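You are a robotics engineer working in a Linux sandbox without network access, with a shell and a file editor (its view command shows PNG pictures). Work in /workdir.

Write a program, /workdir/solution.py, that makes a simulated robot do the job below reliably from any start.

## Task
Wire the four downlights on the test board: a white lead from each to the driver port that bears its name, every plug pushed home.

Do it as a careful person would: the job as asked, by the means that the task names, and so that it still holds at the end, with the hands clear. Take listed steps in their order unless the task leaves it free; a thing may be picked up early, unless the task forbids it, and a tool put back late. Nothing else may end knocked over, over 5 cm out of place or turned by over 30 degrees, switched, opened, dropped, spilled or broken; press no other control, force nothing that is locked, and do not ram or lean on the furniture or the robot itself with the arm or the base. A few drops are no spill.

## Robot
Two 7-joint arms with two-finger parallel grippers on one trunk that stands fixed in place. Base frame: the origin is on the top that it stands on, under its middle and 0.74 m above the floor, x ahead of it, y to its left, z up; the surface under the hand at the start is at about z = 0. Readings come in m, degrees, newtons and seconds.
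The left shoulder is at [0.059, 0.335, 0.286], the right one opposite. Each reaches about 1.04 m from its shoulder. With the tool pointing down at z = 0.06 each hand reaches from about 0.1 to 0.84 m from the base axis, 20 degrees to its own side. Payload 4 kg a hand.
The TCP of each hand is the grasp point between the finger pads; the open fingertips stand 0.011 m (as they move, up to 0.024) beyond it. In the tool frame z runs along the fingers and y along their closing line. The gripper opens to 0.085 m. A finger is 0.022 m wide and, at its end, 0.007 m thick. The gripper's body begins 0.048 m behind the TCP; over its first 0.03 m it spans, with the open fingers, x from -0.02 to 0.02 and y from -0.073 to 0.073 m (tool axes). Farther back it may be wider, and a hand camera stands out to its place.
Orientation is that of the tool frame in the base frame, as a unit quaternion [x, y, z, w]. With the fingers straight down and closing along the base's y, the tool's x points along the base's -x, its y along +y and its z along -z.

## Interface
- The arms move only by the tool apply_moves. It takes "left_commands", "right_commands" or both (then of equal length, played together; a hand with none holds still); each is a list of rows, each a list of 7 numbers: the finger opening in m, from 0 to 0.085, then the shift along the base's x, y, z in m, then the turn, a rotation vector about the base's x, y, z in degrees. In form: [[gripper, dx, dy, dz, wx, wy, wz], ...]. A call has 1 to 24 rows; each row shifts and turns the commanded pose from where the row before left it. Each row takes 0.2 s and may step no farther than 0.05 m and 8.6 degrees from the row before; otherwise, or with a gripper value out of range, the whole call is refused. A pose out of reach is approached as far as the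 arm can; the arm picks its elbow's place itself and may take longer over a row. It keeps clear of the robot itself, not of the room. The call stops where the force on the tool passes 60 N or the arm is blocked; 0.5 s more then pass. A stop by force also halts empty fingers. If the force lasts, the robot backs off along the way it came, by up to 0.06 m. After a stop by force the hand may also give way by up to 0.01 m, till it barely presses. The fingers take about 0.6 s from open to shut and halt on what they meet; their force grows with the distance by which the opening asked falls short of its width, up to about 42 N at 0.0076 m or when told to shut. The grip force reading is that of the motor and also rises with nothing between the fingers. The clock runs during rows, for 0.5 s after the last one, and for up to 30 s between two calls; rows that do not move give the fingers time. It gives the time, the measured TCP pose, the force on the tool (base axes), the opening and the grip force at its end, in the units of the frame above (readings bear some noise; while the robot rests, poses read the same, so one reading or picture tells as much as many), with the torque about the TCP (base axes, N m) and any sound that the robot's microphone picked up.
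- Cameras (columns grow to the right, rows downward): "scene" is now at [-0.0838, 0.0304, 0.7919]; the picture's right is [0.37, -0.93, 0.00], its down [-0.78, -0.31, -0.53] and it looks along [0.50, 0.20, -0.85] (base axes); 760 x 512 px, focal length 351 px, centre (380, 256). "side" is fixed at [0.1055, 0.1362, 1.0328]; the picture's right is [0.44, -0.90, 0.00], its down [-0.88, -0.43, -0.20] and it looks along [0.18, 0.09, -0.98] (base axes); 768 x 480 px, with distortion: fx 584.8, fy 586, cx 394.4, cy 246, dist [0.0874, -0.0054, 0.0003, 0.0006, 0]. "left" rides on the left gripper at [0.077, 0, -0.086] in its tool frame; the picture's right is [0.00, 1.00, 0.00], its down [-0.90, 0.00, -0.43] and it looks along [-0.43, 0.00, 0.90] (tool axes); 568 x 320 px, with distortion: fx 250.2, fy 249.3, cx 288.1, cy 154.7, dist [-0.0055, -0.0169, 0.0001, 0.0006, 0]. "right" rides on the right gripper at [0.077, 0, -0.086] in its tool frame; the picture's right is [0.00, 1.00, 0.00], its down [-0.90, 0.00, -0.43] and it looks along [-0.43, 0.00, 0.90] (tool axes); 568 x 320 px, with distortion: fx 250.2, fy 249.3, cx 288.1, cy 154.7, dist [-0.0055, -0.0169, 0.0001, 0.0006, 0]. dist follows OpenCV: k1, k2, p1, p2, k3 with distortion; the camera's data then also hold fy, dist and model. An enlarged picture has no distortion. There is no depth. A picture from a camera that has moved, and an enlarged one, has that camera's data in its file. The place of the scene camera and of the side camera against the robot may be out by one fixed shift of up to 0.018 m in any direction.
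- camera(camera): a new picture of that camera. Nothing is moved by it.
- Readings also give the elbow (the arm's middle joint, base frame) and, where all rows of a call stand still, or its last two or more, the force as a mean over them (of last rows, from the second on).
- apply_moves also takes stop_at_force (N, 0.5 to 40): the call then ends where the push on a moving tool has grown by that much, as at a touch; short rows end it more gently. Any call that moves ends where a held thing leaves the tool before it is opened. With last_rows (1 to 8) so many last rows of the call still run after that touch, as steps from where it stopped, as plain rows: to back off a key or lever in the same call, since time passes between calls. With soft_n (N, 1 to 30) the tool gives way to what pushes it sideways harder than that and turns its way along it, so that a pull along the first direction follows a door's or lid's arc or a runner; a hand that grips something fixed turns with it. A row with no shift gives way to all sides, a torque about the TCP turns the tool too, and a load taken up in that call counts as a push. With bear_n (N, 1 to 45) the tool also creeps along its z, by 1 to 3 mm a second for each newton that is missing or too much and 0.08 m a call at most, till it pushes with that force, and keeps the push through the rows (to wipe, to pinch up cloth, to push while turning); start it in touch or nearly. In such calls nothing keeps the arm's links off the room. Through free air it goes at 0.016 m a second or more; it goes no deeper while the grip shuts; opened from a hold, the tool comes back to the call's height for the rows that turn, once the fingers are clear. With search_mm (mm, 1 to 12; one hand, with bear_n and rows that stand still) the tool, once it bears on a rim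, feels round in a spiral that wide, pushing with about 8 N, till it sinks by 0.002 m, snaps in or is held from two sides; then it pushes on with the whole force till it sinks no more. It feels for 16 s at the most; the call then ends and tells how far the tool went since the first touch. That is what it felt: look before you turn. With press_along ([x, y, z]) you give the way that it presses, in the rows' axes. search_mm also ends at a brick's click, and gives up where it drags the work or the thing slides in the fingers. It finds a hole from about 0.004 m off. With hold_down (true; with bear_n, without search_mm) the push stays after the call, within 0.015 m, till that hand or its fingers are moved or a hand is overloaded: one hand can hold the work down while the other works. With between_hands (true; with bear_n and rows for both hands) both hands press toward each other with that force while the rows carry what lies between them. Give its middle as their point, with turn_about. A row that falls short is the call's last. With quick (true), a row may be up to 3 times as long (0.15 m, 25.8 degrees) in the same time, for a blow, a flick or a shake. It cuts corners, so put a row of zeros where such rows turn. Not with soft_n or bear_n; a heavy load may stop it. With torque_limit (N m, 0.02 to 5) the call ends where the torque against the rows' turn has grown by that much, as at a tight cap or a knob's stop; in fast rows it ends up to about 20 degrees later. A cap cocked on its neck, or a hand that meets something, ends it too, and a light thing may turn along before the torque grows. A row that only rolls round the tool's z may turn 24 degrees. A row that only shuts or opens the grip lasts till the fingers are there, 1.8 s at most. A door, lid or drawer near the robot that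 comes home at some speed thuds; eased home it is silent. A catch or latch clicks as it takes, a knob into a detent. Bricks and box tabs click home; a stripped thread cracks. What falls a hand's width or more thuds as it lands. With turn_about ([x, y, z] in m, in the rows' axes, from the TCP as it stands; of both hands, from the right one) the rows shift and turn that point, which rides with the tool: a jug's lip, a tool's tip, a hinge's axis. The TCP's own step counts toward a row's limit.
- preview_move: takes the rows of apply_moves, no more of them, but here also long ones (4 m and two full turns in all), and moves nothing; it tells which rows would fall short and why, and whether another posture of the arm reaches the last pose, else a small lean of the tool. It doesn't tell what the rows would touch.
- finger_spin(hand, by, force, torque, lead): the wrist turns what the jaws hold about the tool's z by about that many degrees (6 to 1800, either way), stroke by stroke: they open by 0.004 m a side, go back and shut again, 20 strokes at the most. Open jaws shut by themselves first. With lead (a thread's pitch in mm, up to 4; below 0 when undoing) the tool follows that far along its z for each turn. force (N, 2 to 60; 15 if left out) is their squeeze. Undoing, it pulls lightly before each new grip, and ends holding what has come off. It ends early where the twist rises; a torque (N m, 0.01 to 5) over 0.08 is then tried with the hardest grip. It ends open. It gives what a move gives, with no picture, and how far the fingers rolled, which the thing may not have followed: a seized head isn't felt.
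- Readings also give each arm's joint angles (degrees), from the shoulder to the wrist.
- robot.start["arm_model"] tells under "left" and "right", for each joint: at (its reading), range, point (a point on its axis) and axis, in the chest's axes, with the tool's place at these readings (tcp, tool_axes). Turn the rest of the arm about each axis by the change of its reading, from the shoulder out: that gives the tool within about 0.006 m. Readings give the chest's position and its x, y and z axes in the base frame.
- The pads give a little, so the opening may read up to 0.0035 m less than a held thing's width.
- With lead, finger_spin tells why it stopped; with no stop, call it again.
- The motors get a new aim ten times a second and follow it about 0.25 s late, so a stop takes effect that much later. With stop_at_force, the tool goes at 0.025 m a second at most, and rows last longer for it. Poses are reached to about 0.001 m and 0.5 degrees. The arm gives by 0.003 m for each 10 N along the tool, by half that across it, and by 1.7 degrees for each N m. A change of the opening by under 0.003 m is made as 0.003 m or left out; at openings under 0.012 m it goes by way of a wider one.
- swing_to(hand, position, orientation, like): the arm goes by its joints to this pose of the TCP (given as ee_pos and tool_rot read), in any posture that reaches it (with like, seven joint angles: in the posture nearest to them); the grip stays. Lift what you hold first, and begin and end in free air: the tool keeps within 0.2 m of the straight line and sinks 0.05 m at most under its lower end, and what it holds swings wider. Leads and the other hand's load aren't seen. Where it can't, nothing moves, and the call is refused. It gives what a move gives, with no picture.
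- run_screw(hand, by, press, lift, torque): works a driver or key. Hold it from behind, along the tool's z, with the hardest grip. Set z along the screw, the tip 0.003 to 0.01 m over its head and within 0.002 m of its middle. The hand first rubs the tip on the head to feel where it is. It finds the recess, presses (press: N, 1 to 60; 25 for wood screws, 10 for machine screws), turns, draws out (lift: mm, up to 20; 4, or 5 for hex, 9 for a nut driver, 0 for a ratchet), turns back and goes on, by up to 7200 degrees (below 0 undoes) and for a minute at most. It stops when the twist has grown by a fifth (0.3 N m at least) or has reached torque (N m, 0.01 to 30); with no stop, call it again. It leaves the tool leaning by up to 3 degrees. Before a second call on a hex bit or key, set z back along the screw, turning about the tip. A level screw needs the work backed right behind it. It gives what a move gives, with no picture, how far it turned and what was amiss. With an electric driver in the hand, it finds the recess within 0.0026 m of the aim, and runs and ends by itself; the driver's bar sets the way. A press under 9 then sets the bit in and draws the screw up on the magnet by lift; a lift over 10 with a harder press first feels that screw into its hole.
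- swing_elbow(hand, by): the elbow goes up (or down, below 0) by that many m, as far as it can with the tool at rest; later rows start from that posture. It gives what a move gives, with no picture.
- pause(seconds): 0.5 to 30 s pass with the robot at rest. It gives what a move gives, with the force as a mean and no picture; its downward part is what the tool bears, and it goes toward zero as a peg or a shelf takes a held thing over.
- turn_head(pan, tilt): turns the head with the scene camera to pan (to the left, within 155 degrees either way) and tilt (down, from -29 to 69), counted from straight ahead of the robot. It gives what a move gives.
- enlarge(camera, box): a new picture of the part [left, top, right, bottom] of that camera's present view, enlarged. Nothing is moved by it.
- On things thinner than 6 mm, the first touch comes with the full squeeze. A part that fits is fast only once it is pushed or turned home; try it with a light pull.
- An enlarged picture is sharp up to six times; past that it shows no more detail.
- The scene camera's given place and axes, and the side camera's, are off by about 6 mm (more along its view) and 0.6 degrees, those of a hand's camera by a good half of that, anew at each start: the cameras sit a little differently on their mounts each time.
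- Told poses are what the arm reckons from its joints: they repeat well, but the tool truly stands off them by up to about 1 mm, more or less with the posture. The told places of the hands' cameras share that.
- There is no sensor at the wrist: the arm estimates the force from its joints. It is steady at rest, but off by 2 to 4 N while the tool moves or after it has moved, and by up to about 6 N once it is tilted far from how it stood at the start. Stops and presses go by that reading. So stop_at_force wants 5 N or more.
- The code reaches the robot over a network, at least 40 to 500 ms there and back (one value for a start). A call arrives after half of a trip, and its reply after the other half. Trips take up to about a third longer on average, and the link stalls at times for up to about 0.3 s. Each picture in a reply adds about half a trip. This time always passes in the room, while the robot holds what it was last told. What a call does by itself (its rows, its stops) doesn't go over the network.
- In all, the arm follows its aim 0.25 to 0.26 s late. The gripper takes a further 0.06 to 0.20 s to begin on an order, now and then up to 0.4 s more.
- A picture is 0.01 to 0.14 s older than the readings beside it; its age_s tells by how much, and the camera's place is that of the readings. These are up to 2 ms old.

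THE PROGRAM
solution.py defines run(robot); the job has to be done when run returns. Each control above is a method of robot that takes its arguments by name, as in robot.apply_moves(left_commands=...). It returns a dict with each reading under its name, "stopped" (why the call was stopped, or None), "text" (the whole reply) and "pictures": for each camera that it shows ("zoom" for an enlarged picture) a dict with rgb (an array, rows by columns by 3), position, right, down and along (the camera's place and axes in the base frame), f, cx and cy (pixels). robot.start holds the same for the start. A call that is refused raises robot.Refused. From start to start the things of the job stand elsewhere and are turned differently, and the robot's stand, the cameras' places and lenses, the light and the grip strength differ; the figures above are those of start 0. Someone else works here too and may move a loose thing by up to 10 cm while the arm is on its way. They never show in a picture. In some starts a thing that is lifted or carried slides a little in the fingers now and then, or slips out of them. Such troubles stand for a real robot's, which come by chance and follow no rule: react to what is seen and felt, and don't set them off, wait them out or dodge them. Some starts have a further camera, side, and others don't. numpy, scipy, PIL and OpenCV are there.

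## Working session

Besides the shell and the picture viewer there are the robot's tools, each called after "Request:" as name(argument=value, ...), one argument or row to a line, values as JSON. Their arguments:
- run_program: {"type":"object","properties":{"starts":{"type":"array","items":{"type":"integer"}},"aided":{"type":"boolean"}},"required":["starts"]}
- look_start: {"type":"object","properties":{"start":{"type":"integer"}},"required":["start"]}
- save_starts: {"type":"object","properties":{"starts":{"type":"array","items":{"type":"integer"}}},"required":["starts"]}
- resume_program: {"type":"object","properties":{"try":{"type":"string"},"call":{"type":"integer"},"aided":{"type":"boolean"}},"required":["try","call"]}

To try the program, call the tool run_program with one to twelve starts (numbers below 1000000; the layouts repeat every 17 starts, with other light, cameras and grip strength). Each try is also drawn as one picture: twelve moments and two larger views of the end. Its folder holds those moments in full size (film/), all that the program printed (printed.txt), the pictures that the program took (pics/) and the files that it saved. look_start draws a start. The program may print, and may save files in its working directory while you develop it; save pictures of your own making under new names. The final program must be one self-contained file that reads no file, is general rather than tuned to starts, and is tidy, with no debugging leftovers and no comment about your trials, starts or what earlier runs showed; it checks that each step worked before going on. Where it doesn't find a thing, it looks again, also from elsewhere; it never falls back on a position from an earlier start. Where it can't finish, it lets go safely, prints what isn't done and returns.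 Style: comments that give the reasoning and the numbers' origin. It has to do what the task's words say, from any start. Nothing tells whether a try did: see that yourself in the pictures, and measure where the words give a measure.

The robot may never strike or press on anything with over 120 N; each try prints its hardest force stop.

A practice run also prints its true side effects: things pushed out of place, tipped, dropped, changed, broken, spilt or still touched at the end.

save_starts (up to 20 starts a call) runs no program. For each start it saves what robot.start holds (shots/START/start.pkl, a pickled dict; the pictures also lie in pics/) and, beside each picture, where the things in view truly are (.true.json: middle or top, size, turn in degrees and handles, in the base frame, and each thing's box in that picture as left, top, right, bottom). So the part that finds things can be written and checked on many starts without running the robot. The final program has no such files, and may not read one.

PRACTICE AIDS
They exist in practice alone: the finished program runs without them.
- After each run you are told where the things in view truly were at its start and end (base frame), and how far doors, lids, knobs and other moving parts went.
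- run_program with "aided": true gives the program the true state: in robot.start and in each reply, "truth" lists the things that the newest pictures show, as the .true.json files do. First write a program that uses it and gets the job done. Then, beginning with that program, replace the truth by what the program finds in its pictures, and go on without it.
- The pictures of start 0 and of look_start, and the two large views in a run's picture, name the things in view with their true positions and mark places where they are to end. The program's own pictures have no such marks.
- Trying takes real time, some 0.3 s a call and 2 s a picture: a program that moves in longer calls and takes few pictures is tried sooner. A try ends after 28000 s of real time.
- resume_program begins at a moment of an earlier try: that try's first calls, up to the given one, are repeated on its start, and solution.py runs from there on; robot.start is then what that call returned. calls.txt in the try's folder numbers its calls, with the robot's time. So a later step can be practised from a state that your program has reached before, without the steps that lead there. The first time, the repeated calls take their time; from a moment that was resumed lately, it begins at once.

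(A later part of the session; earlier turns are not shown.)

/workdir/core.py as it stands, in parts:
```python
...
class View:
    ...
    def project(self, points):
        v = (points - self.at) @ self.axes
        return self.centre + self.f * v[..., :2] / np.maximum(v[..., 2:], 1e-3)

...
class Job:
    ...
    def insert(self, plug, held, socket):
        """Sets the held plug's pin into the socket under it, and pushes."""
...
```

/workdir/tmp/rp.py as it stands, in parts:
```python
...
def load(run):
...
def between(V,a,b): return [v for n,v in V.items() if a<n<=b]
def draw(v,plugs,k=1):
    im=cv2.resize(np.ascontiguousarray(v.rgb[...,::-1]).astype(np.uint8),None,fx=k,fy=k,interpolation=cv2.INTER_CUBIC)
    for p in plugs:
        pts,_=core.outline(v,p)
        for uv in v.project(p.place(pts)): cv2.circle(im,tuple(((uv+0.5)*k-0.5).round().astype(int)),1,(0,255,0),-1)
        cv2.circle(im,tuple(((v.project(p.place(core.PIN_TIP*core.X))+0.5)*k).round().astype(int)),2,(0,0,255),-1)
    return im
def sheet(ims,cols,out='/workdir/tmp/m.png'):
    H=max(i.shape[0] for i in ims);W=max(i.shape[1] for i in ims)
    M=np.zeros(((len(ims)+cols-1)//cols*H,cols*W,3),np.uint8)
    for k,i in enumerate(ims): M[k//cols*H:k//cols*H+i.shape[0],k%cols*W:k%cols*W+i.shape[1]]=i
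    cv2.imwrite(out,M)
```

```bash
cd /workdir && cat src/e_plug.py; cat dev.py; cat tmp/exp_steps.py tmp/exp_free.py tmp/stub.py; cat build.sh
```

```text
# ---------------------------------------------------------------------------------- the plugs

# Plug frame: the middle of the square body, x toward the pin.
HALF_WIDTH, HALF_LENGTH = 0.0065, 0.014
PIN_TIP, TAIL = 0.024, -0.024   # ends of the pin and of the strain relief
CHAMFER = 0.002
LEAD_LENGTH = 0.512             # between the two plugs' middles, laid straight


def rod(x0, r0, x1, r1):
    return np.array([(x, r * np.cos(t), r * np.sin(t))
                     for x, r in ((x0, r0), (x1, r1)) for t in np.arange(12) * np.pi / 6])


def chamfered_body():
    half = np.array([HALF_LENGTH, HALF_WIDTH, HALF_WIDTH])
    return np.vstack([corners(-h, h) for h in half - CHAMFER * (1 - np.eye(3))])


BODY, RELIEF = chamfered_body(), rod(-HALF_LENGTH, 0.004, TAIL, 0.003)
PIN, STUB = rod(HALF_LENGTH, 0.003, PIN_TIP, 0.003), rod(TAIL, 0.003, TAIL - 0.01, 0.003)


class Plug:
    def __init__(self, at, axes):
        self.at, self.axes = np.asarray(at, float), axes
        self.lead = None               # number of its lead, once that is known
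        self.cords = np.zeros((0, 3))  # points on the other cords about it
        self.trouble = 0               # how often work on it has come to nothing

    @classmethod
    def lying(cls, at, heading):
        return cls(at, turn(Z, heading))

    @property
    def pin(self):
        return self.axes[:, 0]

    def place(self, points):
        return self.at + points @ self.axes.T

    def moved(self, change):
        """Shifted and turned in its own axes (metres, radians)."""
        return Plug(self.place(change[:3]), self.axes @ Rotation.from_rotvec(change[3:]).as_matrix())

    def update(self, seen):
        self.at, self.axes, self.cords = seen.at, seen.axes, seen.cords

    def cloud(self):
        """Points on its surface, to keep the hand off it."""
        sides = (-HALF_WIDTH, HALF_WIDTH)
        edges = itertools.product(np.linspace(-HALF_LENGTH, HALF_LENGTH, 5), sides, sides)
        return self.place(np.array([*edges, (PIN_TIP, 0, 0), (TAIL, 0, 0)]))


def apart(plug, other):
    return np.linalg.norm(plug.at - other.at)


def outline(view, plug):
    """Points (plug frame) on the outline of the black parts, and its outward normals there.

    The pin mirrors its surroundings and the cord is white, so neither gives an edge to rely on.
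    """
    pixels = [view.project(plug.place(part)).astype(np.float32) for part in (BODY, RELIEF, PIN, STUB)]
    hulls = [cv2.convexHull(p) for p in pixels]
    spacing = 0.001 * view.scale(plug.at)
    points, normals = [], []
    for k, part in enumerate((BODY, RELIEF)):
        ring = cv2.convexHull(pixels[k], returnPoints=False)[:, 0]
        for i, j in zip(ring, np.roll(ring, -1)):
            a, b = pixels[k][i], pixels[k][j]
            count = int(np.linalg.norm(b - a) / spacing + 0.3)
            for t in (np.arange(count) + 0.5) / max(count, 1):
                uv = tuple(map(float, a + t * (b - a)))
                if all(cv2.pointPolygonTest(hull, uv, True) < -0.5 * spacing
                       for other, hull in enumerate(hulls) if other != k):
                    normal = unit([b[1] - a[1], a[0] - b[0]])
                    points.append(part[i] + t * (part[j] - part[i]))
                    normals.append(normal * np.sign(normal @ (a - pixels[k].mean(0))))
    return np.array(points).reshape(-1, 3), np.array(normals).reshape(-1, 2)


def edges_near(view, plug, reach, free):
    """Looks across the outline, within `reach`, for the step from black to the background.

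    Gives the outline points in sight, their normals, the steps' pixels, and which steps are clear.
    """
    points, normals = outline(view, plug)
    uv, scale = view.project(plug.place(points)), view.scale(plug.at)
    sight = map_coordinates(free, uv.T[::-1], order=0) > 0
    points, normals, uv = points[sight], normals[sight], uv[sight]
    step = max(0.5, 0.00012 * scale)
    across = np.arange(-int(reach * scale / step) - 4, int(reach * scale / step) + 5) * step
    line = uv[:, None] + across[:, None] * normals[:, None]
    red = map_coordinates(view.rgb[..., 0], line.transpose(2, 0, 1)[::-1], order=1, mode="nearest")
    inside = (red[:, :-6] + red[:, 1:-5] + red[:, 2:-4]) / 3
    outside = (red[:, 6:] + red[:, 5:-1] + red[:, 4:-2]) / 3
    # Roots weigh a step in shadow and one in full light about alike.
    rise = np.sqrt(outside) - np.sqrt(inside)
    across = across[3:-3]
    weighed = rise * (1 - 0.5 * (across / across[-1]) ** 2)
    rows, peak = np.arange(len(uv)), weighed[:, 1:-1].argmax(1) + 1
    before, top, after = (rise[rows, peak + k] for k in (-1, 0, 1))
    fine = np.clip((after - before) / np.maximum(2 * (2 * top - before - after), 1e-6), -1, 1)
    found = uv + (across[peak] + fine * step)[:, None] * normals
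    return points, normals, found, top > 0.06 * np.sqrt(outside[rows, peak] + 1)


def fit_plug(views, guess, doubt, margin=0.003):
    """Moves a guessed plug until its outline lies on the edges in all views.

    `doubt` is how far the guess may be out along and about its own axes (metres, radians).
    Gives the plug and the share of the outline in sight that has an edge on it.
    """
    change, share = np.zeros(6), 0.0
    masks = [view.clear(margin) for view in views]
    for reach in (0.005, 0.004, 0.003, 0.002, 0.0015, 0.001):
        plug = guess.moved(change)
        edges = [edges_near(view, plug, reach, free) for view, free in zip(views, masks)]
        clear = np.concatenate([edge[3] for edge in edges])
        if clear.sum() < 10:
            return plug, 0.0

        def gaps(x):
            moved = guess.moved(x)
            return np.concatenate([((view.project(moved.place(points)) - found) * normals).sum(1)
                                   / view.scale(plug.at)
                                   for view, (points, normals, found, _) in zip(views, edges)])

        for _ in range(3):
            gap = gaps(change)
            slope = np.stack([(gaps(change + 1e-5 * e) - gap) / 1e-5 for e in np.eye(6)], 1)
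            # Edges are good to about 0.5 mm; those far off the outline belong to something else.
            weight = clear / (1 + (gap / (0.3 * reach)) ** 2) / 0.0005 ** 2
            change = change - np.linalg.solve(slope.T * weight @ slope + np.diag(doubt ** -2.0),
                                              slope.T * weight @ gap + change / doubt ** 2)
        share = np.mean(clear & (np.abs(gaps(change)) < 0.0008))
    return guess.moved(change), share


def cord_map(rgb, step):
    """How much each pixel stands out as part of a thin white line. Wood is darkest in blue."""
    blue = cv2.GaussianBlur(np.log(rgb[..., 2] + 8), (0, 0), 0.0005 / step)
    return cv2.morphologyEx(blue, cv2.MORPH_TOPHAT, disc(0.008 / step))


def cord_behind(views, plug):
    """How clearly a cord leaves the plug's tail, over 4 to 14 mm behind it."""
    step, scores = 0.0005, []
    flat = turn(Z, bearing(plug.pin))
    for view in views:
        rgb, seen = view.sample(grid(plug.at + (TAIL - 0.009) * plug.pin, (0.030, 0.030), step, flat))
        if seen[20:41, 24:37].all():
            scores.append(np.percentile(cord_map(rgb, step)[20:41, 24:37].max(1), 30))
    return np.mean(scores) if scores else 0.0


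def black_at(view, points):
    """Which points of a 1 mm grid look black like a plug, in patches at least 9 mm wide."""
    rgb, seen = view.sample(points)
    red, _, blue = cv2.split(cv2.GaussianBlur(rgb, (0, 0), 0.8) + 4)
    # Wood stays brown in shadow and in knots, so brown counts as bright.
    tint = red / blue
    # Taking out what is thin and bright mends a plug with a cord across it; filling in what is
    # dark and under 44 mm wide gives the background.
    level = cv2.morphologyEx(red * tint, cv2.MORPH_OPEN, disc(6))
    around = cv2.morphologyEx(level, cv2.MORPH_CLOSE, disc(44))
    black = (level < 0.56 * around) & (tint > 0.75) & (tint < 1.75) & seen  # labels are bluer
    return cv2.morphologyEx(black.astype(np.uint8), cv2.MORPH_OPEN, disc(9))


def dark_spots(view):
    """Rays to black patches of the size of a plug's body (360 square mm) or of up to three."""
    ahead = view.ray(view.size / 2)
    points = grid(view.at + ahead * (HALF_WIDTH - view.at[2]) / ahead[2], (0.6, 0.7), 0.001)
    return [unit(at_cell(points, *cell) - view.at)
            for pixels, cell, _ in blobs(black_at(view, points)) if 180 < len(pixels) < 2000]


def guess_plugs(views, board, seated):
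    """Places of what may be loose plugs, those on the bare table first.

    A plug is where rays of two views meet, no lower than what lies under it and not far above.
    `seated` are the places of the plugs in sockets.
    """
    spots = [(view.at, ray) for view in views for ray in dark_spots(view)
             if all(np.linalg.norm(np.cross(at - view.at, ray)) > 0.012 for at in seated)]
    meetings = []
    for (a, ray_a), (b, ray_b) in itertools.combinations(spots, 2):
        if np.linalg.norm(a - b) > 0.03:
            (s, t), *_ = np.linalg.lstsq(np.stack([ray_a, -ray_b], 1), b - a, rcond=None)
            p, q = a + s * ray_a, b + t * ray_b
            if np.linalg.norm(p - q) < 0.005 and board.height(p, -0.005) - 0.002 < p[2] < 0.1:
                meetings.append((p + q) / 2)
    guesses = []
    for at in sorted(meetings, key=lambda meeting: abs(meeting[2] - HALF_WIDTH)):
        guess = np.median([other for other in meetings if np.linalg.norm(other - at) < 0.008], 0)
        if all(np.linalg.norm(guess - other) > 0.008 for other in guesses):
            guesses.append(guess)
    return guesses


def covered(view, points, plugs):
    """Which points of a grid the bodies of those plugs hide."""
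    mask = np.zeros(view.rgb.shape[:2], np.uint8)
    for plug in plugs:
        cv2.fillConvexPoly(mask, cv2.convexHull(view.project(plug.place(BODY)).astype(np.int32)), 1)
    return cv2.remap(mask, view.project(points).astype(np.float32), None, cv2.INTER_NEAREST) > 0


def likely_poses(view, near, others):
    """Up to three level poses near a point that lay a body on black which the `others` leave."""
    points = grid(near, (0.11, 0.11), 0.001)
    black = (black_at(view, points) & ~covered(view, points, others)).astype(np.float32)
    within = np.linalg.norm(points - near, axis=2) < 0.03
    patch, rated = grid(np.zeros(3), (0.04, 0.04), 0.001), []
    for heading in range(0, 180, 10):
        # Black round the body counts against it; that draws it to one side where two plugs touch.
        beyond = (np.abs(patch @ turn(Z, heading)) - [HALF_LENGTH, HALF_WIDTH, 1]).max(2)
        body, rim = beyond < 0, (beyond > 0) & (beyond < 0.005)
        score = cv2.filter2D(black, -1, body / body.sum() - 0.4 * rim / rim.sum()) * within
        cell = np.unravel_index(score.argmax(), score.shape)
        rated.append((score[cell], heading, points[cell]))
    poses = []
    for score, heading, at in sorted(rated, reverse=True):
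        pose = Plug.lying(at, heading)
        if score > 0.45 and all(apart(pose, p) > 0.008 or abs(pose.pin @ p.pin) < 0.85 for p in poses):
            poses.append(pose)
    return poses[:3]


def blackness(view, plug):
    """The share of the plug's body that looks black."""
    points = grid(plug.at, (0.08, 0.08), 0.001)
    return black_at(view, points)[covered(view, points, [plug])].mean()


def find_plug(views, near, others):
    """A plug near that point in close views that isn't one of the `others`, or None.

    It may be either way round and may lean on something, so the fit starts from several poses.
    """
    doubt = np.array([0.004, 0.004, 0.004, 0.15, 0.2, 0.25])
    poses = likely_poses(views[1], near, others)
    for pitches in ((0,), (30, -30), (60, -60)):
        fits = [fit_plug(views, Plug(pose.at, pose.axes @ turn(Y, pitch) @ turn(Z, flip)), doubt)
                for pose in poses for pitch in pitches for flip in (0, 180)]
        for plug, _ in sorted(fits, key=lambda fit: -fit[1] - 0.3 * cord_behind(views, fit[0]))[:1]:
            plug, share = fit_plug(views, plug, doubt)
            if (share > 0.6 and all(apart(plug, other) > 0.011 for other in others)
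                    and max(blackness(view, plug) for view in views) > 0.6):
                return plug
    return None


def follow(gone, found):
    """Pairs plugs that have left their places with those found in new ones, where it's clear."""
    if not gone or not found:
        return
    # Most plugs barely move, so one long way is likelier than several short ones: hence the root.
    cost = np.sqrt([[apart(a, b) + 0.02 * np.linalg.norm(a.pin - b.pin) for b in found] for a in gone])
    best = linear_sum_assignment(cost)
    for i, j in zip(*best):
        without = cost.copy()
        without[i, j] = 9
        if without[linear_sum_assignment(without)].sum() > cost[best].sum() + 0.06:
            yield gone[i], found[j]


def pairings(plugs, may_pair):
    """Yields each way to split the plugs into allowed pairs, as a set of pairs."""
    if not plugs:
        yield set()
    for k, other in enumerate(plugs[1:], 1):
        if may_pair(plugs[0], other):
            for rest in pairings(plugs[1:k] + plugs[k + 1:], may_pair):
                yield rest | {(plugs[0], other)}


def cord_pieces(views, starts, headings):
    """Straight pieces of cord in the air, 5 cm long, as starts and headings; the clearest first.

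    Each start is tried with each of its headings. A piece has to show as a white line in all views.
    """
    maps = []
    for view in views:
        lines = cord_map(view.rgb, 0.8 / view.scale(starts.mean(0)))
        maps.append((view, cv2.GaussianBlur(np.clip(lines / 0.2, 0.05, 1), (0, 0), 1.5), view.clear(0.003)))

    def whiteness(points):
        total = count = 0
        for view, lines, free in maps:
            cells = np.moveaxis(view.project(points), -1, 0)[::-1]
            seen = map_coordinates(free, cells, order=0)
            total = total + seen * np.log(map_coordinates(lines, cells, order=1, mode="nearest"))
            count = count + seen
        return np.exp(total / np.maximum(count, 1)) * (count >= 4)

    likely = whiteness(starts) > 0.35
    starts, headings = starts[likely], headings[likely]
    along = np.linspace(0, 0.05, 11)[:, None] * headings[:, :, None]
    score = whiteness(starts[:, None, None] + along).mean(2)
    pieces = []
    for _, i, j in sorted(zip(score[score > 0.72], *np.nonzero(score > 0.72)), reverse=True):
        if all(np.linalg.norm(starts[i] - start) > 0.02 for start, _ in pieces):
            pieces.append((starts[i], headings[i, j]))
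    return pieces
"""debug wrapper"""
import sys,time,functools,pickle,traceback
sys.path.insert(0,'/workdir')
import numpy as np, core
np.set_printoptions(precision=4,suppress=True,linewidth=200)
LOG=open('log.txt','w',buffering=1)
def log(*a): print(*a,file=LOG)
def pl(p): return f'({p.at[0]:.4f} {p.at[1]:.4f} {p.at[2]:.4f} h{core.bearing(p.pin):.0f} p{np.degrees(np.arcsin(p.pin[2])):.1f} r{np.degrees(np.arcsin(p.axes[2,1])):.0f})'
def fmt(x):
    if isinstance(x,core.Plug): return pl(x)
    if isinstance(x,core.Grasp): return f'G(t{x.tilt} c{x.camera} l{x.lean} f{x.forward} u{x.lift})'
    if isinstance(x,core.View): return f'V{x.n}'
    if isinstance(x,np.ndarray): return str(x) if x.size<7 else f'a{x.shape}'
    if isinstance(x,(list,tuple)): return '['+' '.join(map(fmt,x))+']' if len(x)<9 else f'list{len(x)}'
    if isinstance(x,dict): return f'dict{len(x)}'
    if isinstance(x,float): return f'{x:.4g}'
    return str(x)
class Spy:
    def __init__(s,r): s._r=r; s.start=r.start; s.Refused=r.Refused; s.n=0; s.truth=[]; s.clock=0
    def __getattr__(s,name):
        f=getattr(s._r,name)
        def call(**kw):
            s.n+=1
            r=f(**kw)
            if 'truth' in r and r.get('pictures'): s.truth=[(t['centre'],t['tilt']) for t in r['truth'] if t['name']=='lead plug']
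            if 'clock' in r:
                s.clock=r['clock']
                extra=[l for l in r['text'].split('\n') if not l.startswith(('left_','right_','chest','head','clock')) and 'joints allow' not in l and not l.startswith('stops so far')]
                o={k:v for k,v in kw.items() if k not in('left_commands','right_commands','like','orientation','position','hand')}
                log('      #',s.n,r['clock'],name[:5],len(kw.get('left_commands',[])),o or '',r['left_ee_pos'],'F',r['left_contact_force'],'o',r['left_opening'],'q',[round(v) for v in r['left_joint angles']],*extra)
                if extra: log('    ! #',s.n,' '.join(extra).replace('the left tool went since the first touch','went').replace('; the commanded pose is now the measured one','').replace(' (left hand)','').replace('it sank and bears again, or is held from two sides','sank'),'z',r['left_ee_pos'][2])
            return r
        return call
SPY=None; VIEWS=[]
_vi=core.View.__init__
def vi(self,picture,*a):
    _vi(self,picture,*a); self.n=SPY.n
    VIEWS.append((SPY.n,{k:v for k,v in picture.items() if k!='rgb'},a,SPY.truth,hash_of(picture['rgb'])))
def hash_of(rgb): return int(np.asarray(rgb,np.int64).sum())
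core.View.__init__=vi
depth=[0]; SHARE=[0]
_fit=core.fit_plug
def fit(*a,**k):
    r=_fit(*a,**k); r[0].share=r[1]; return r
core.fit_plug=fit
def near_truth(c):
    if not SPY.truth: return ''
    t=min(SPY.truth,key=lambda t:np.linalg.norm(t[0]-c)); return f'true-est {((t[0]-c)*1000).round(1)} tilt {t[1]}'
def short(p): return f'[{p.lead if p.lead is not None else "?"}]{p.at[0]:.3f},{p.at[1]:.3f}'+(f',{p.at[2]:.3f}' if p.at[2]>0.01 else '')+f' h{core.bearing(p.pin):.0f}'
def trace(cls,name):
    f=getattr(cls,name)
    @functools.wraps(f)
    def g(self,*a,**k):
        n0=SPY.n
        big=name in('tug','move_plug','plug_in','pick','lean_over','shove','reseat','free_arm')
        if big: log('>' if name not in('pick','lean_over') else '  >',name,fmt(a[1:] if name in('pick','lean_over') else a),'@',n0,SPY.clock)
        try: r=f(self,*a,**k)
        except core.Failed as e:
            if not hasattr(e,'told'): e.told=1; log('FAILED',name,e,'@',SPY.n)
            raise
        if name=='survey':
            log('  survey @',n0,SPY.n,len(self.loose),'of',8-len(self.seated),'|',' '.join(('*' if p in r else '')+short(p) for p in sorted(self.loose,key=lambda p:p.at[1])))
        elif name=='in_hand':
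            at,ax=self.arm.pose; log('  in_hand',((r.at-a[0].at)@a[0].axes*1000).round(1),f'share {getattr(r,"share",0):.2f}' if r is not a[0] else 'NOT SEEN',near_truth(at+ax@r.at),'@',SPY.n)
        elif name=='inspect':
            log('    inspect',a[0].round(3),'->',' & '.join(pl(q)+f' {q.share:.2f} '+near_truth(q.at) for q in r) or 'None','@',SPY.n)
        elif name=='gap_under': log('  gap',a[0],None if r is None else round(r*1000,1),near_truth(self.home_pose(a[0]).at),'@',SPY.n)
        elif name=='find_board': log('  board',self.board.at,self.board.yaw,self.mate,self.arm.mount_error)
        elif name=='cords_at_arm': log('  pieces',len(r),[a.round(3).tolist() for a,h in r[:2]],'@',SPY.n)
        elif name=='pair_up': log('  pairs',sum(p.lead is not None for p in self.loose),'of',len(self.loose),'@',SPY.n)
        elif name=='between_fingers': log('    between',((r.at-a[0].at)@a[0].axes*1000).round(1),f'{r.share:.2f}',near_truth(r.at),'@',SPY.n)
        elif name=='tug': log('  paired',[(p.lead,round(float(core.apart(p,q)),3)) for p in self.scene.loose for q in self.scene.loose if id(p)<id(q) and p.lead is not None and p.lead==q.lead])
        return r
    setattr(cls,name,g)
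for cls in (core.Job,core.Scene):
    for n in ('find_board','survey','inspect','refresh','pick','move_plug','in_hand','plug_in','tug','gap_under','secure','step','carry','insert','lean_over','take','cords_at_arm','pair_up','between_fingers','shove','reseat','free_arm','close_at'):
        if hasattr(cls,n): trace(cls,n)
def run(robot,body=None):
    global SPY
    SPY=Spy(robot); t=time.time()
    try: (body or core.run)(SPY)
    except Exception:
        log(traceback.format_exc()); print(traceback.format_exc()[-300:])
    pickle.dump(VIEWS,open('views.pkl','wb'))
    log('real',round(time.time()-t),'calls',SPY.n)
def resumed(robot,run,seated=(),start=0):
    """a Job in the middle of an earlier try"""
    import re
    s=pickle.load(open(f'/workdir/shots/{start%17}/start.pkl','rb'))
    try: s['pictures']=pickle.load(open(f'/workdir/shots/{start}/start.pkl','rb'))['pictures']
    except Exception: pass
    s.update({k:v for k,v in robot.pause(seconds=0.5).items() if k.startswith(('left_','right_'))}); robot.start=s
    m=re.search(r'board \[(.*?)\] (\S+) (\{.*\}) \[(.*)\]',open(f'/workdir/runs/{run}/log.txt').read())
    job=core.Job(robot); sc=job.scene
    sc.board=core.Board(*map(float,m[1].split()),float(m[2])); sc.mate=eval(m[3]); sc.board_surface=sc.board.surface()
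    job.arm.mount_error=np.array(list(map(float,m[4].split())))
    log('  board',sc.board.at,sc.board.yaw,sc.mate,job.arm.mount_error)
    for k in seated:
        sc.seated[k]=sc.home_pose(k); sc.seated[k].lead=100+min(k,sc.mate[k])
    return job
FR=[]
def observer(robot):
    from scipy.spatial.transform import Rotation
    R=core.tool_axes(90,88)
    robot.swing_to(hand='right',position=[0.27,-0.17,0.17],orientation=Rotation.from_matrix(R).as_quat().tolist())
def snap(robot,name=''):
    import cv2
    im=robot.enlarge(camera='right',box=[134,0,434,169])['pictures']['zoom']['rgb']
    im=cv2.resize(np.ascontiguousarray(im[...,::-1]),(426,240),interpolation=cv2.INTER_AREA); cv2.putText(im,name,(3,14),0,0.5,(0,255,255),1)
    FR.append(im); f=FR+[im*0]*(-len(FR)%3)
    cv2.imwrite('obs.png',np.vstack([np.hstack(f[i:i+3]) for i in range(0,len(f),3)]))
import sys,os
sys.path.insert(0,'/workdir')
import dev,core,numpy as np
from core import *
S=int(os.getcwd().split('start')[-1])
RUN,SEATED,N=PLAN[S]
def body(robot):
    job=dev.resumed(robot,RUN,SEATED,S); arm,scene=job.arm,job.scene
    if N<0: return dev.log(job.secure(-N))
    for k in range(N):
        try:
            job.let_go(); scene.survey(); job.step()
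        except Failed as f: pass
    job.let_go(); scene.survey()
def run(robot): dev.run(robot,body)
import sys,os
sys.path.insert(0,'/workdir')
import dev,core,numpy as np
from core import *
RUN='011_start'+os.getcwd().split('start')[-1] if 'start' in os.getcwd() else RUN0
def body(robot):
    job=dev.resumed(robot,RUN,range(8),int(RUN.split('start')[1])); arm,scene=job.arm,job.scene; board=scene.board
    dev.observer(robot); dev.snap(robot,'before')
    f=scene.cords_at_arm
    def g():
        r=f(); dev.log('pieces',[(a.round(3),h.round(2)) for a,h in r]); return r
    scene.cords_at_arm=g
    for name in ('grip','swing'):
        def wrap_(name=name,h=getattr(arm,name)):
            def k(*a,**kw):
                r=h(*a,**kw)
                if name=='grip': dev.log('grip',a,arm.opening,arm.pose[0]); dev.snap(robot,name)
                return r
            return k
        setattr(arm,name,wrap_())
    for k in range(4):
        r=job.free_arm(); dev.log('free',r); dev.snap(robot,f'after {k}')
        if r: break
def run(robot): dev.log(os.getcwd()); dev.run(robot,body)
import sys
sys.path.insert(0,'/workdir')
import dev
def run(robot): dev.run(robot)
#!/bin/bash
cd /workdir; cat src/*.py > core.py
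```

```bash
cd /workdir && cat src/d_board.py; cat lg.py; cat tmp/rp.py; ls runs | tail -15
```

```text
# ---------------------------------------------------------------------------------- the board

# Board frame: on the table under the middle of the driver's row of ports, y along the board,
# x toward the edge with the labels. Four lights' sockets, then the driver's four ports.
SOCKETS = np.array([(0.017, y, 0.0405) for y in (-0.29, -0.17, 0.17, 0.29)]
                   + [(0.0, y, 0.0443) for y in (-0.069, -0.023, 0.023, 0.069)])
LIGHTS, PORTS = range(4), range(4, 8)
# What stands on the table there, as boxes: the plank, the driver, the junction boxes, the lamps.
BOARD_BOXES = np.array(
    [((-0.095, -0.345, 0), (0.052, 0.345, 0.012)), ((-0.040, -0.094, 0), (0.043, 0.094, 0.044))]
    + [((-0.001, y - 0.030, 0), (0.052, y + 0.030, 0.040)) for y in SOCKETS[:4, 1]]
    + [((-0.092, y - 0.043, 0), (-0.006, y + 0.043, 0.036)) for y in SOCKETS[:4, 1]])


def find_holes(view):
    """Round dark spots of a socket's size (7 mm) at the sockets' height.

    A socket mirrors the hand when seen from straight above, so the views for this are slanted.
    """
    step = 0.0004
    ahead = view.ray(view.size / 2)
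    middle = view.at + ahead * (SOCKETS[:, 2].mean() - view.at[2]) / ahead[2]
    points = grid(middle, (0.4, 0.5), step)
    rgb, seen = view.sample(points)
    grey = cv2.GaussianBlur(rgb.mean(2), (0, 0), 1)
    around = cv2.medianBlur(grey.astype(np.uint8), 41)
    holes = []
    for pixels, cell, (long, short) in blobs((grey < 0.62 * around) & seen):
        solid = len(pixels) > 0.93 * np.pi * long * short
        if solid and short > 0.83 * long and 0.0052 < (long + short) * step < 0.009:
            holes.append(at_cell(points, *cell))
    return holes


class Board:
    def __init__(self, x, y, z, yaw):
        self.at, self.yaw, self.axes = np.array([x, y, z]), yaw, turn(Z, yaw)
        self.sockets = self.place(SOCKETS)

    def place(self, points):
        return self.at + np.asarray(points) @ self.axes.T

    def local(self, points):
        return (points - self.at) @ self.axes

    def height(self, point, border=0.0):
        """Height of whatever of the board, or else the table, lies under that point."""
        p = self.local(point)[:2]
        under = ((p > BOARD_BOXES[:, 0, :2] - border) & (p < BOARD_BOXES[:, 1, :2] + border)).all(1)
        return BOARD_BOXES[under, 1, 2].max(initial=0.0)

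    def surface(self):
        """Points 4 mm apart on the tops of the board's parts."""
        tops = [grid(np.append((low + high)[:2] / 2, high[2]), (high - low)[:2], 0.004)
                for low, high in BOARD_BOXES]
        return self.place(np.vstack([top.reshape(-1, 3) for top in tops]))


def match_board(holes):
    """The board pose that puts most sockets on seen holes, or None if fewer than six fit.

    Each pair of holes is tried as each pair of sockets that lie as far apart.
    """
    holes = np.array(holes).reshape(-1, 3)[:, :2]
    best, best_misfit = None, np.inf
    pairs = [(i, j) for i, j in itertools.permutations(range(8), 2)
             if abs(SOCKETS[i, 1] - SOCKETS[j, 1]) > 0.1]
    for (a, b), (i, j) in itertools.product(itertools.combinations(holes, 2), pairs):
        span = SOCKETS[j, :2] - SOCKETS[i, :2]
        if abs(np.linalg.norm(b - a) - np.linalg.norm(span)) < 0.006:
            yaw = wrap(bearing(b - a) - bearing(span))
            board = Board(*(a - (turn(Z, yaw) @ SOCKETS[i])[:2]), 0.0, yaw)
            off = np.linalg.norm(board.sockets[:, None, :2] - holes, axis=2).min(1)
            misfit = np.minimum(off, 0.008).sum()
            if (off < 0.008).sum() >= 6 and misfit < best_misfit:
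                best, best_misfit = board, misfit
    return best


def calibrate(views, rough):
    """Fits the board's pose and the camera's error on its mount to the holes in all views."""
    sightings = []
    for view in views:
        for hole in find_holes(view):
            off = np.linalg.norm(rough.sockets[:, :2] - hole[:2], axis=1)
            if off.min() < 0.014:
                sightings.append((view, off.argmin(), view.project(hole)))

    def misfit(x):
        sockets = Board(*x[6:]).sockets
        for view in views:
            view.correct(x[:6])
        errors = [(view.project(sockets[k]) - uv) / view.scale(sockets[k]) / 0.0003
                  for view, k, uv in sightings]
        # Expected sizes: 4 mm and 0.35 degrees on the mount, and the table at z = 0.
        return np.concatenate(errors + [x[:3] / 0.004, x[3:6] / 0.006, [x[8] / 0.0004]])

    fit = least_squares(misfit, np.r_[np.zeros(6), rough.at, rough.yaw], loss="soft_l1",
                        x_scale=[0.001] * 9 + [0.1])
    if len(sightings) < 14 or np.median(np.abs(misfit(fit.x))) > 2:
        raise Failed("the sockets don't agree between the pictures")
    return Board(*fit.x[6:]), fit.x[:6]


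def lettering(views, board, socket):
    """The name beside a socket, seen square-on at 0.25 mm a pixel, as bright letters on dark."""
    offset, size = (0.0245, (0.0155, 0.045)) if socket in LIGHTS else (0.030, (0.018, 0.041))
    middle = board.sockets[socket] + offset * board.axes[:, 0]
    points = grid(middle, size, 0.00025, board.axes)
    patches = []
    for view in views:
        rgb, seen = view.sample(points)
        if seen.all():
            # Lights have white on blue, which differ most in red; ports have black on white.
            ink = np.log(rgb[..., 0] + 10) * (1 if socket in LIGHTS else -1)
            patches.append((view.scale(middle) ** 2, (ink - ink.mean()) / ink.std()))
    if not patches:
        raise Failed("a label is not in sight")
    return (sum(w * patch for w, patch in patches) / sum(w for w, _ in patches)).astype(np.float32)


def likeness(light, port):
    """Best correlation of two letterings; a long name is set smaller to fit a port's label."""
    rows, columns = (np.flatnonzero((light > 0.5).mean(axis) > 0.08) for axis in (1, 0))
    if len(rows) < 10 or len(columns) < 10:
        return 0.0
    word = light[rows[0]:rows[-1] + 1, columns[0]:columns[-1] + 1]
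    field = np.pad(port, 30, constant_values=np.percentile(port, 30))
    return max(cv2.matchTemplate(field, cv2.resize(word, None, fx=s, fy=s),
                                 cv2.TM_CCOEFF_NORMED).max() for s in np.arange(0.8, 1.25, 0.015))


def match_names(views, board):
    """For each light, the port with the same lettering."""
    words = [lettering(views, board, socket) for socket in range(8)]
    score = {(a, b): likeness(words[a], words[b]) for a in LIGHTS for b in PORTS}
    ranked = sorted((sum(score[pair] for pair in zip(LIGHTS, order)), order)
                    for order in itertools.permutations(PORTS))
    if ranked[-1][0] - ranked[-2][0] < 0.15:
        raise Failed("the labels can't be told apart")
    return dict(zip(LIGHTS, ranked[-1][1]))


"""compact log: lg.py run [from_call [to_call]]"""
import sys,re
L=[l.rstrip() for l in open(f'/workdir/runs/{sys.argv[1]}/log.txt') if not l.startswith('      #')]
lo=int(sys.argv[2]) if len(sys.argv)>2 else 0; hi=int(sys.argv[3]) if len(sys.argv)>3 else 1e9
def P(m): return f'({float(m[1]):.3f},{float(m[2]):.3f}'+(f',{float(m[3]):.3f}' if float(m[3])>0.0095 else '')+f' h{m[4]}'+(f' p{float(m[5]):.0f}' if abs(float(m[5]))>5 else '')+')'
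out=[];cur='';n=0
for l in L:
    m=re.search(r'(?:@|! #) (\d+)',l); n=int(m[1]) if m else n
    if not lo<=n<=hi: continue
    l=re.sub(r'\((\S+) (\S+) (\S+) h(\S+) p(\S+) r\S+?\)',P,l)
    if l.startswith('> tug'): out.append(cur); cur='TUG'; continue
    if l.startswith('>'):
        if cur!='TUG' and not cur.endswith('LEAN') and ' |S' in cur:
            k=cur.rfind(' PICK'); k=k if k>cur.rfind(' |S') else len(cur)
            out.append(cur[:k]); cur=cur[k:]
        cur+=re.sub(r' G\(t45 c1 l0 f0.001 u0.0005\)','',re.sub(r' @ (\d+) .*',r' @\1',l[1:])).replace('move_plug','mv').replace('plug_in','IN').replace('[','').replace(']','')
    elif l.startswith('  > pick'):
        if ' |S' in cur: cur+=' PICK'
        else: cur+=' '+l.split('G(')[1].split(')')[0].replace(' f0 ',' ').replace(' l0','').replace(' u0.001','')
    elif l.startswith('  > lean'): cur+=' LEAN'
    elif l.startswith('  survey'):
        a,b=l.split('|'); t=a.split()
        cur+=f' |S{int(t[3])-int(t[2])}'+(f' ONLY {t[4]}/{t[6]}' if t[4]!=t[6] else '')+''.join(' *'+x for x in re.findall(r'\*(\S+ \S+)',b))
    elif l.startswith('    inspect'):
        if l.rstrip().split(' @')[0].endswith('None'): cur+=' x'
    elif l.startswith('  paired'): cur+=' '+l.strip().replace('paired ','P')
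    elif l.startswith('  in_hand'):
        v=[list(map(float,x.split())) for x in re.findall(r'\[(.*?)\]',l)]; t=re.search(r'tilt (\d+)',l)
        if 'NOT' in l or abs(v[0][0])>5.5 or any(abs(x)>2.5 for y in v[1:] for x in y) or t and 6<int(t[1])<80: cur+=' HAND'+re.sub(r'\s+',' ',l[9:]).replace('share 0.00 ','')
    elif l.startswith('  gap'): t=l.split(); cur+=f' gap{t[2]}'
    elif l.startswith('    !'):
        l=l[8:].replace('left hand out of reach, approached as far as the arm can','REACH').replace('heard: ','').replace('stopped in row 5: sank','').replace('the force on the tool changed by as much as was asked; the commanded pose now lies on the row\'s line, as far along as the tool got','FORCE')
        cur+=' snap' if re.match(r'\d+ (went: \[.*?\] )?snap\s+z',l) else ' {'+l+'}'
    elif l.startswith('  board'): pass
    elif l.startswith('  pairs'):
        t=l.split()
        if t[1]!=t[3]: cur+=f' known{t[1]}/{t[3]}'
    elif l.startswith('    between'):
        v=[list(map(float,x.split())) for x in re.findall(r'\[(.*?)\]',l)]
        if abs(v[0][0])>3 or any(abs(x)>3 for y in v[1:] for x in y): cur+=f' btw{v[0][0]}'+(f'/err{v[1]}' if len(v)>1 and max(map(abs,v[1]))>3 else '')
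    else: cur+=' <'+l.strip()+'>'
out.append(cur)
last=None;k=0
for o in out:
    if o and (len(sys.argv)>2 or any(k in o for k in('FAILED','{','ONLY',' x','P[]','HAND','TUG','reseat','shove','err','Trace'))):
        key=re.sub(r'[-0-9.]+','',o)
        if key!=last or 'FAILED' not in o: print(o[:520])
        last=key
"""replay helper: rp.load(run) -> dict call no -> View (with .truth, .file)"""
import sys,glob,pickle,re,numpy as np,cv2
sys.path.insert(0,'/workdir')
import core
np.set_printoptions(precision=4,suppress=True,linewidth=200)
def pl(p): return f'({p.at[0]:.4f} {p.at[1]:.4f} {p.at[2]:.4f} h{core.bearing(p.pin):.0f} p{np.degrees(np.arcsin(p.pin[2])):.1f} r{np.degrees(np.arcsin(p.axes[2,1])):.0f})'
def load(run):
    d=f'/workdir/runs/{run}'
    V=pickle.load(open(d+'/views.pkl','rb'))
    by={}
    for f in sorted(glob.glob(d+'/pics/*_zoom.png')):
        im=cv2.imread(f)[...,::-1]; by[int(im.astype(np.int64).sum())]=(f,im)
    out={}
    mount=V[-1][2][1]
    for n,pic,a,truth,h in V:
        if h not in by: continue
        v=core.View(dict(pic,rgb=by[h][1]),a[0],mount); v.n=n; v.truth=truth; v.file=by[h][0]; out[n]=v
    m=re.search(r'board \[(.*?)\] (\S+)',open(d+'/log.txt').read())
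    board=core.Board(*map(float,m[1].split()),float(m[2])) if m else None
    return out,board
def between(V,a,b): return [v for n,v in V.items() if a<n<=b]
def draw(v,plugs,k=1):
    im=cv2.resize(np.ascontiguousarray(v.rgb[...,::-1]).astype(np.uint8),None,fx=k,fy=k,interpolation=cv2.INTER_CUBIC)
    for p in plugs:
        pts,_=core.outline(v,p)
        for uv in v.project(p.place(pts)): cv2.circle(im,tuple(((uv+0.5)*k-0.5).round().astype(int)),1,(0,255,0),-1)
        cv2.circle(im,tuple(((v.project(p.place(core.PIN_TIP*core.X))+0.5)*k).round().astype(int)),2,(0,0,255),-1)
    return im
def sheet(ims,cols,out='/workdir/tmp/m.png'):
    H=max(i.shape[0] for i in ims);W=max(i.shape[1] for i in ims)
    M=np.zeros(((len(ims)+cols-1)//cols*H,cols*W,3),np.uint8)
    for k,i in enumerate(ims): M[k//cols*H:k//cols*H+i.shape[0],k%cols*W:k%cols*W+i.shape[1]]=i
    cv2.imwrite(out,M)
025_start39
026_start48
027_start39
028_start50
028_start51
028_start52
028_start53
028_start54
028_start55
028_start56
028_start57
028_start58
028_start59
028_start60
028_start61
```

```bash
cd /workdir && python lg.py 028_start55 0 | head -30; echo; python lg.py 028_start54 440; ls runs/028_start55 runs/028_start55/film
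```

```text
 |S44 *[?]0.292,-0.100 h-93 *[?]0.420,-0.083 h-92 *[?]0.341,0.001 h-94 *[?]0.410,0.007 h-92 *[?]0.318,0.411 h87 *[?]0.367,0.425 h99 *[?]0.382,0.511 h86 *[?]0.423,0.519 h89
 PICK IN (0.318,0.411 h87) G(t40 c1 l0 f0.001 u0.0005) 7 @80 snap gap-0.4 |S16 *[3]0.290,-0.080 h-92
 mv (0.289,-0.080 h-92) (0.372,-0.040 h-90) @114 t-20 c1 l-8 LEAN IN (0.372,-0.042 h-90) 1 @128 snap gap-0.0 |S12
 PICK IN (0.382,0.511 h86) 2 @168 HAND [-4.9 0.6 0.2] true-est [ 0.4 -1.1 -6.9] tilt 5 @ 171 snap HAND [6.2 0.6 0.1] true-est [ 0.8 -1. -0.2] tilt 0 @ 174 gap-0.5 |S20 *[9]0.351,0.040 h-97
 PICK IN (0.350,0.040 h-97) 4 @212 snap gap-0.4 |S16 *[11]0.298,0.404 h80
 PICK IN (0.421,-0.081 h-88) 0 @252 snap gap0.5 |S20 *[12]0.370,0.041 h-59 *[13]0.292,0.377 h98
 mv (0.292,0.377 h98) (0.372,0.330 h90) @290 t0 c1 l8 LEAN btw5.4/err[1.7, -3.7, 11.1] btw4.8/err[1.2, -3.5, 11.1] btw1.9/err[1.7, -0.4, 11.2] IN (0.372,0.342 h90) 6 @308 HAND [7.3 0.6 1.4] true-est [ 5.6 -0.4 2.1] tilt 8 @ 311 snap HAND [-1.4 0.1 0.6] true-est [ 5.7 -0.9 0.9] tilt 0 @ 314 gap-0.3 |S20 *[14]0.278,0.047 h-90
 mv (0.428,0.526 h58) (0.422,0.530 h90) @346 t0 c1 LEAN IN (0.422,0.532 h90) 3 @360 HAND [-6. -0.2 -0.3] true-est [ 1. 0.1 -7.4] tilt 1 @ 363 snap HAND [-2.3 -0.4 0.1] true-est [ 0.7 0.4 -7.6] tilt 2 @ 366 gap-0.6 |S16 *[15]0.276,0.102 h-89
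 mv (0.276,0.102 h-90 p-9) (0.352,0.170 h-90) @394 shove (0.276,0.102 h-90 p-9) @394 <FAILED shove there is no room to get at the plug @ 394> |S12
 mv (0.276,0.102,0.010 h-90 p-8) (0.352,0.170 h-90) @410 shove (0.276,0.102,0.010 h-90 p-8) @410 <FAILED shove there is no room to get at the plug @ 410> |S12
 shove (0.277,0.102,0.010 h-89 p-8) @442 <FAILED shove there is no room to get at the plug @ 442> |S12
 mv (0.276,0.102,0.010 h-89 p-8) (0.352,0.170 h-90) @458 shove (0.276,0.102,0.010 h-89 p-8) @458 <FAILED shove there is no room to get at the plug @ 458> |S16
 shove (0.276,0.102 h-90 p-8) @510 <FAILED shove there is no room to get at the plug @ 510> |S12
 mv (0.277,0.102,0.010 h-90 p-8) (0.352,0.170 h-90) @526 shove (0.277,0.102,0.010 h-90 p-8) @526 <FAILED shove there is no room to get at the plug @ 526> |S18
 shove (0.277,0.102,0.010 h-89 p-8) @584 <FAILED shove there is no room to get at the plug @ 584> |S16
 mv (0.276,0.102,0.010 h-89 p-8) (0.352,0.170 h-90) @604 shove (0.276,0.102,0.010 h-89 p-8) @604 <FAILED shove there is no room to get at the plug @ 604> |S12
 shove (0.277,0.103,0.010 h-90 p-8) @656 <FAILED shove there is no room to get at the plug @ 656> |S12
 mv (0.277,0.102,0.010 h-89 p-7) (0.352,0.170 h-90) @672 shove (0.277,0.102,0.010 h-89 p-7) @672 <FAILED shove there is no room to get at the plug @ 672> |S16
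 mv (0.276,0.102 h-90 p-8) (0.352,0.170 h-90) @712 shove (0.276,0.102 h-90 p-8) @712 <FAILED shove there is no room to get at the plug @ 712> |S12
 shove (0.277,0.102,0.010 h-90 p-8) @728 <FAILED shove there is no room to get at the plug @ 728> |S18
 mv (0.277,0.102,0.011 h-89 p-7) (0.352,0.170 h-90) @750 shove (0.277,0.102,0.011 h-89 p-7) @750 <FAILED shove there is no room to get at the plug @ 750> |S16
 shove (0.276,0.102,0.010 h-90 p-8) @806 <FAILED shove there is no room to get at the plug @ 806> |S16
 mv (0.277,0.102,0.010 h-89 p-8) (0.352,0.170 h-90) @826 shove (0.277,0.102,0.010 h-89 p-8) @826 <FAILED shove there is no room to get at the plug @ 826> |S12
 shove (0.277,0.102,0.010 h-89 p-8) @876 <FAILED shove there is no room to get at the plug @ 876> |S12
 mv (0.276,0.102 h-89 p-8) (0.352,0.170 h-90) @892 shove (0.276,0.102 h-89 p-8) @892 <FAILED shove there is no room to get at the plug @ 892> |S16
 mv (0.277,0.102,0.010 h-90 p-8) (0.352,0.170 h-90) @912 shove (0.277,0.102,0.010 h-90 p-8) @912 <FAILED shove there is no room to get at the plug @ 912> |S12
 shove (0.276,0.102,0.010 h-90 p-8) @944 <FAILED shove there is no room to get at the plug @ 944> |S12
 mv (0.277,0.102 h-89 p-7) (0.352,0.170 h-90) @960 shove (0.277,0.102 h-89 p-7) @960 <FAILED shove there is no room to get at the plug @ 960> |S12
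 mv (0.277,0.102,0.011 h-89 p-8) (0.352,0.170 h-90) @976 shove (0.277,0.102,0.011 h-89 p-8) @976 <FAILED shove there is no room to get at the plug @ 976> |S16
 shove (0.276,0.102 h-90 p-8) @1012 <FAILED shove there is no room to get at the plug @ 1012> |S18

 LEAN IN (0.394,0.227 h-90) 5 @449 snap gap-0.7 |S0
 free_arm  @463 <pieces 4 [[0.097, 0.389, 0.163], [0.085, 0.396, 0.148]] @ 475> |S0
 free_arm  @487 <pieces 1 [[0.124, 0.323, 0.045]] @ 500> |S0
 free_arm  @500 <pieces 1 [[0.124, 0.323, 0.045]] @ 512> |S0
 free_arm  @512 <pieces 1 [[0.124, 0.323, 0.045]] @ 524> |S0
 free_arm  @524 <pieces 1 [[0.124, 0.325, 0.045]] @ 536> |S0
 free_arm  @536 <pieces 1 [[0.124, 0.325, 0.045]] @ 548> |S0 gap-0.9 gap-0.9 gap-0.5 gap-0.5 gap-2.3 gap-0.7 gap-0.5 gap-0.5 <real 2075 calls 580>
runs/028_start55:
calls.txt
film
film.png
log.txt
pics
printed.txt
solution.py
views.pkl

runs/028_start55/film:
00_0s.png
01_58s.png
02_93s.png
03_156s.png
04_261s.png
05_407s.png
06_567s.png
07_786s.png
08_971s.png
09_1196s.png
10_1397s.png
11_1654s.png
```

```bash
cd /workdir && cat > tmp/v1.py <<'E'
import sys; sys.path.insert(0,'/workdir/tmp')
from rp import *
V,b=load('028_start55')
vs=between(V,380,394)
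print([v.n for v in vs], b.at,b.yaw)
sheet([draw(v,[]) for v in vs[-4:]],2)
E
python tmp/v1.py
```

```text
[382, 384, 386, 388, 390, 392, 394] [0.2122 0.2597 0.0002] 0.06278217656790741
```

View /workdir/tmp/m.png

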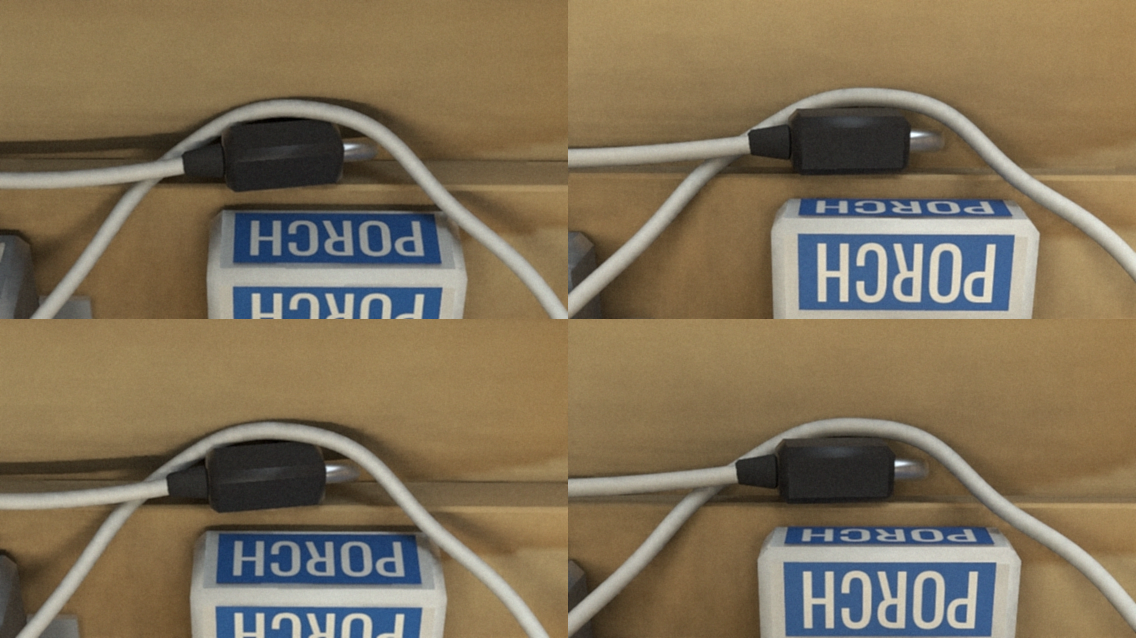

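```bash
cd /workdir && cat > tmp/v1.py <<'E'
import sys; sys.path.insert(0,'/workdir/tmp')
from rp import *
V,b=load('028_start54')
vs=between(V,500,512)
print([v.n for v in vs], b.at,b.yaw)
ims=[]
for v in vs:
    im=draw(v,[]); uv=v.project(np.array([0.124,0.323,0.045])); cv2.circle(im,tuple(uv.astype(int)),4,(0,0,255),1); ims.append(im)
sheet(ims,2)
E
python tmp/v1.py
```

```text
[502, 504, 506, 508, 510, 512] [0.2135 0.3101 0.0003] 0.07756981107048729
```

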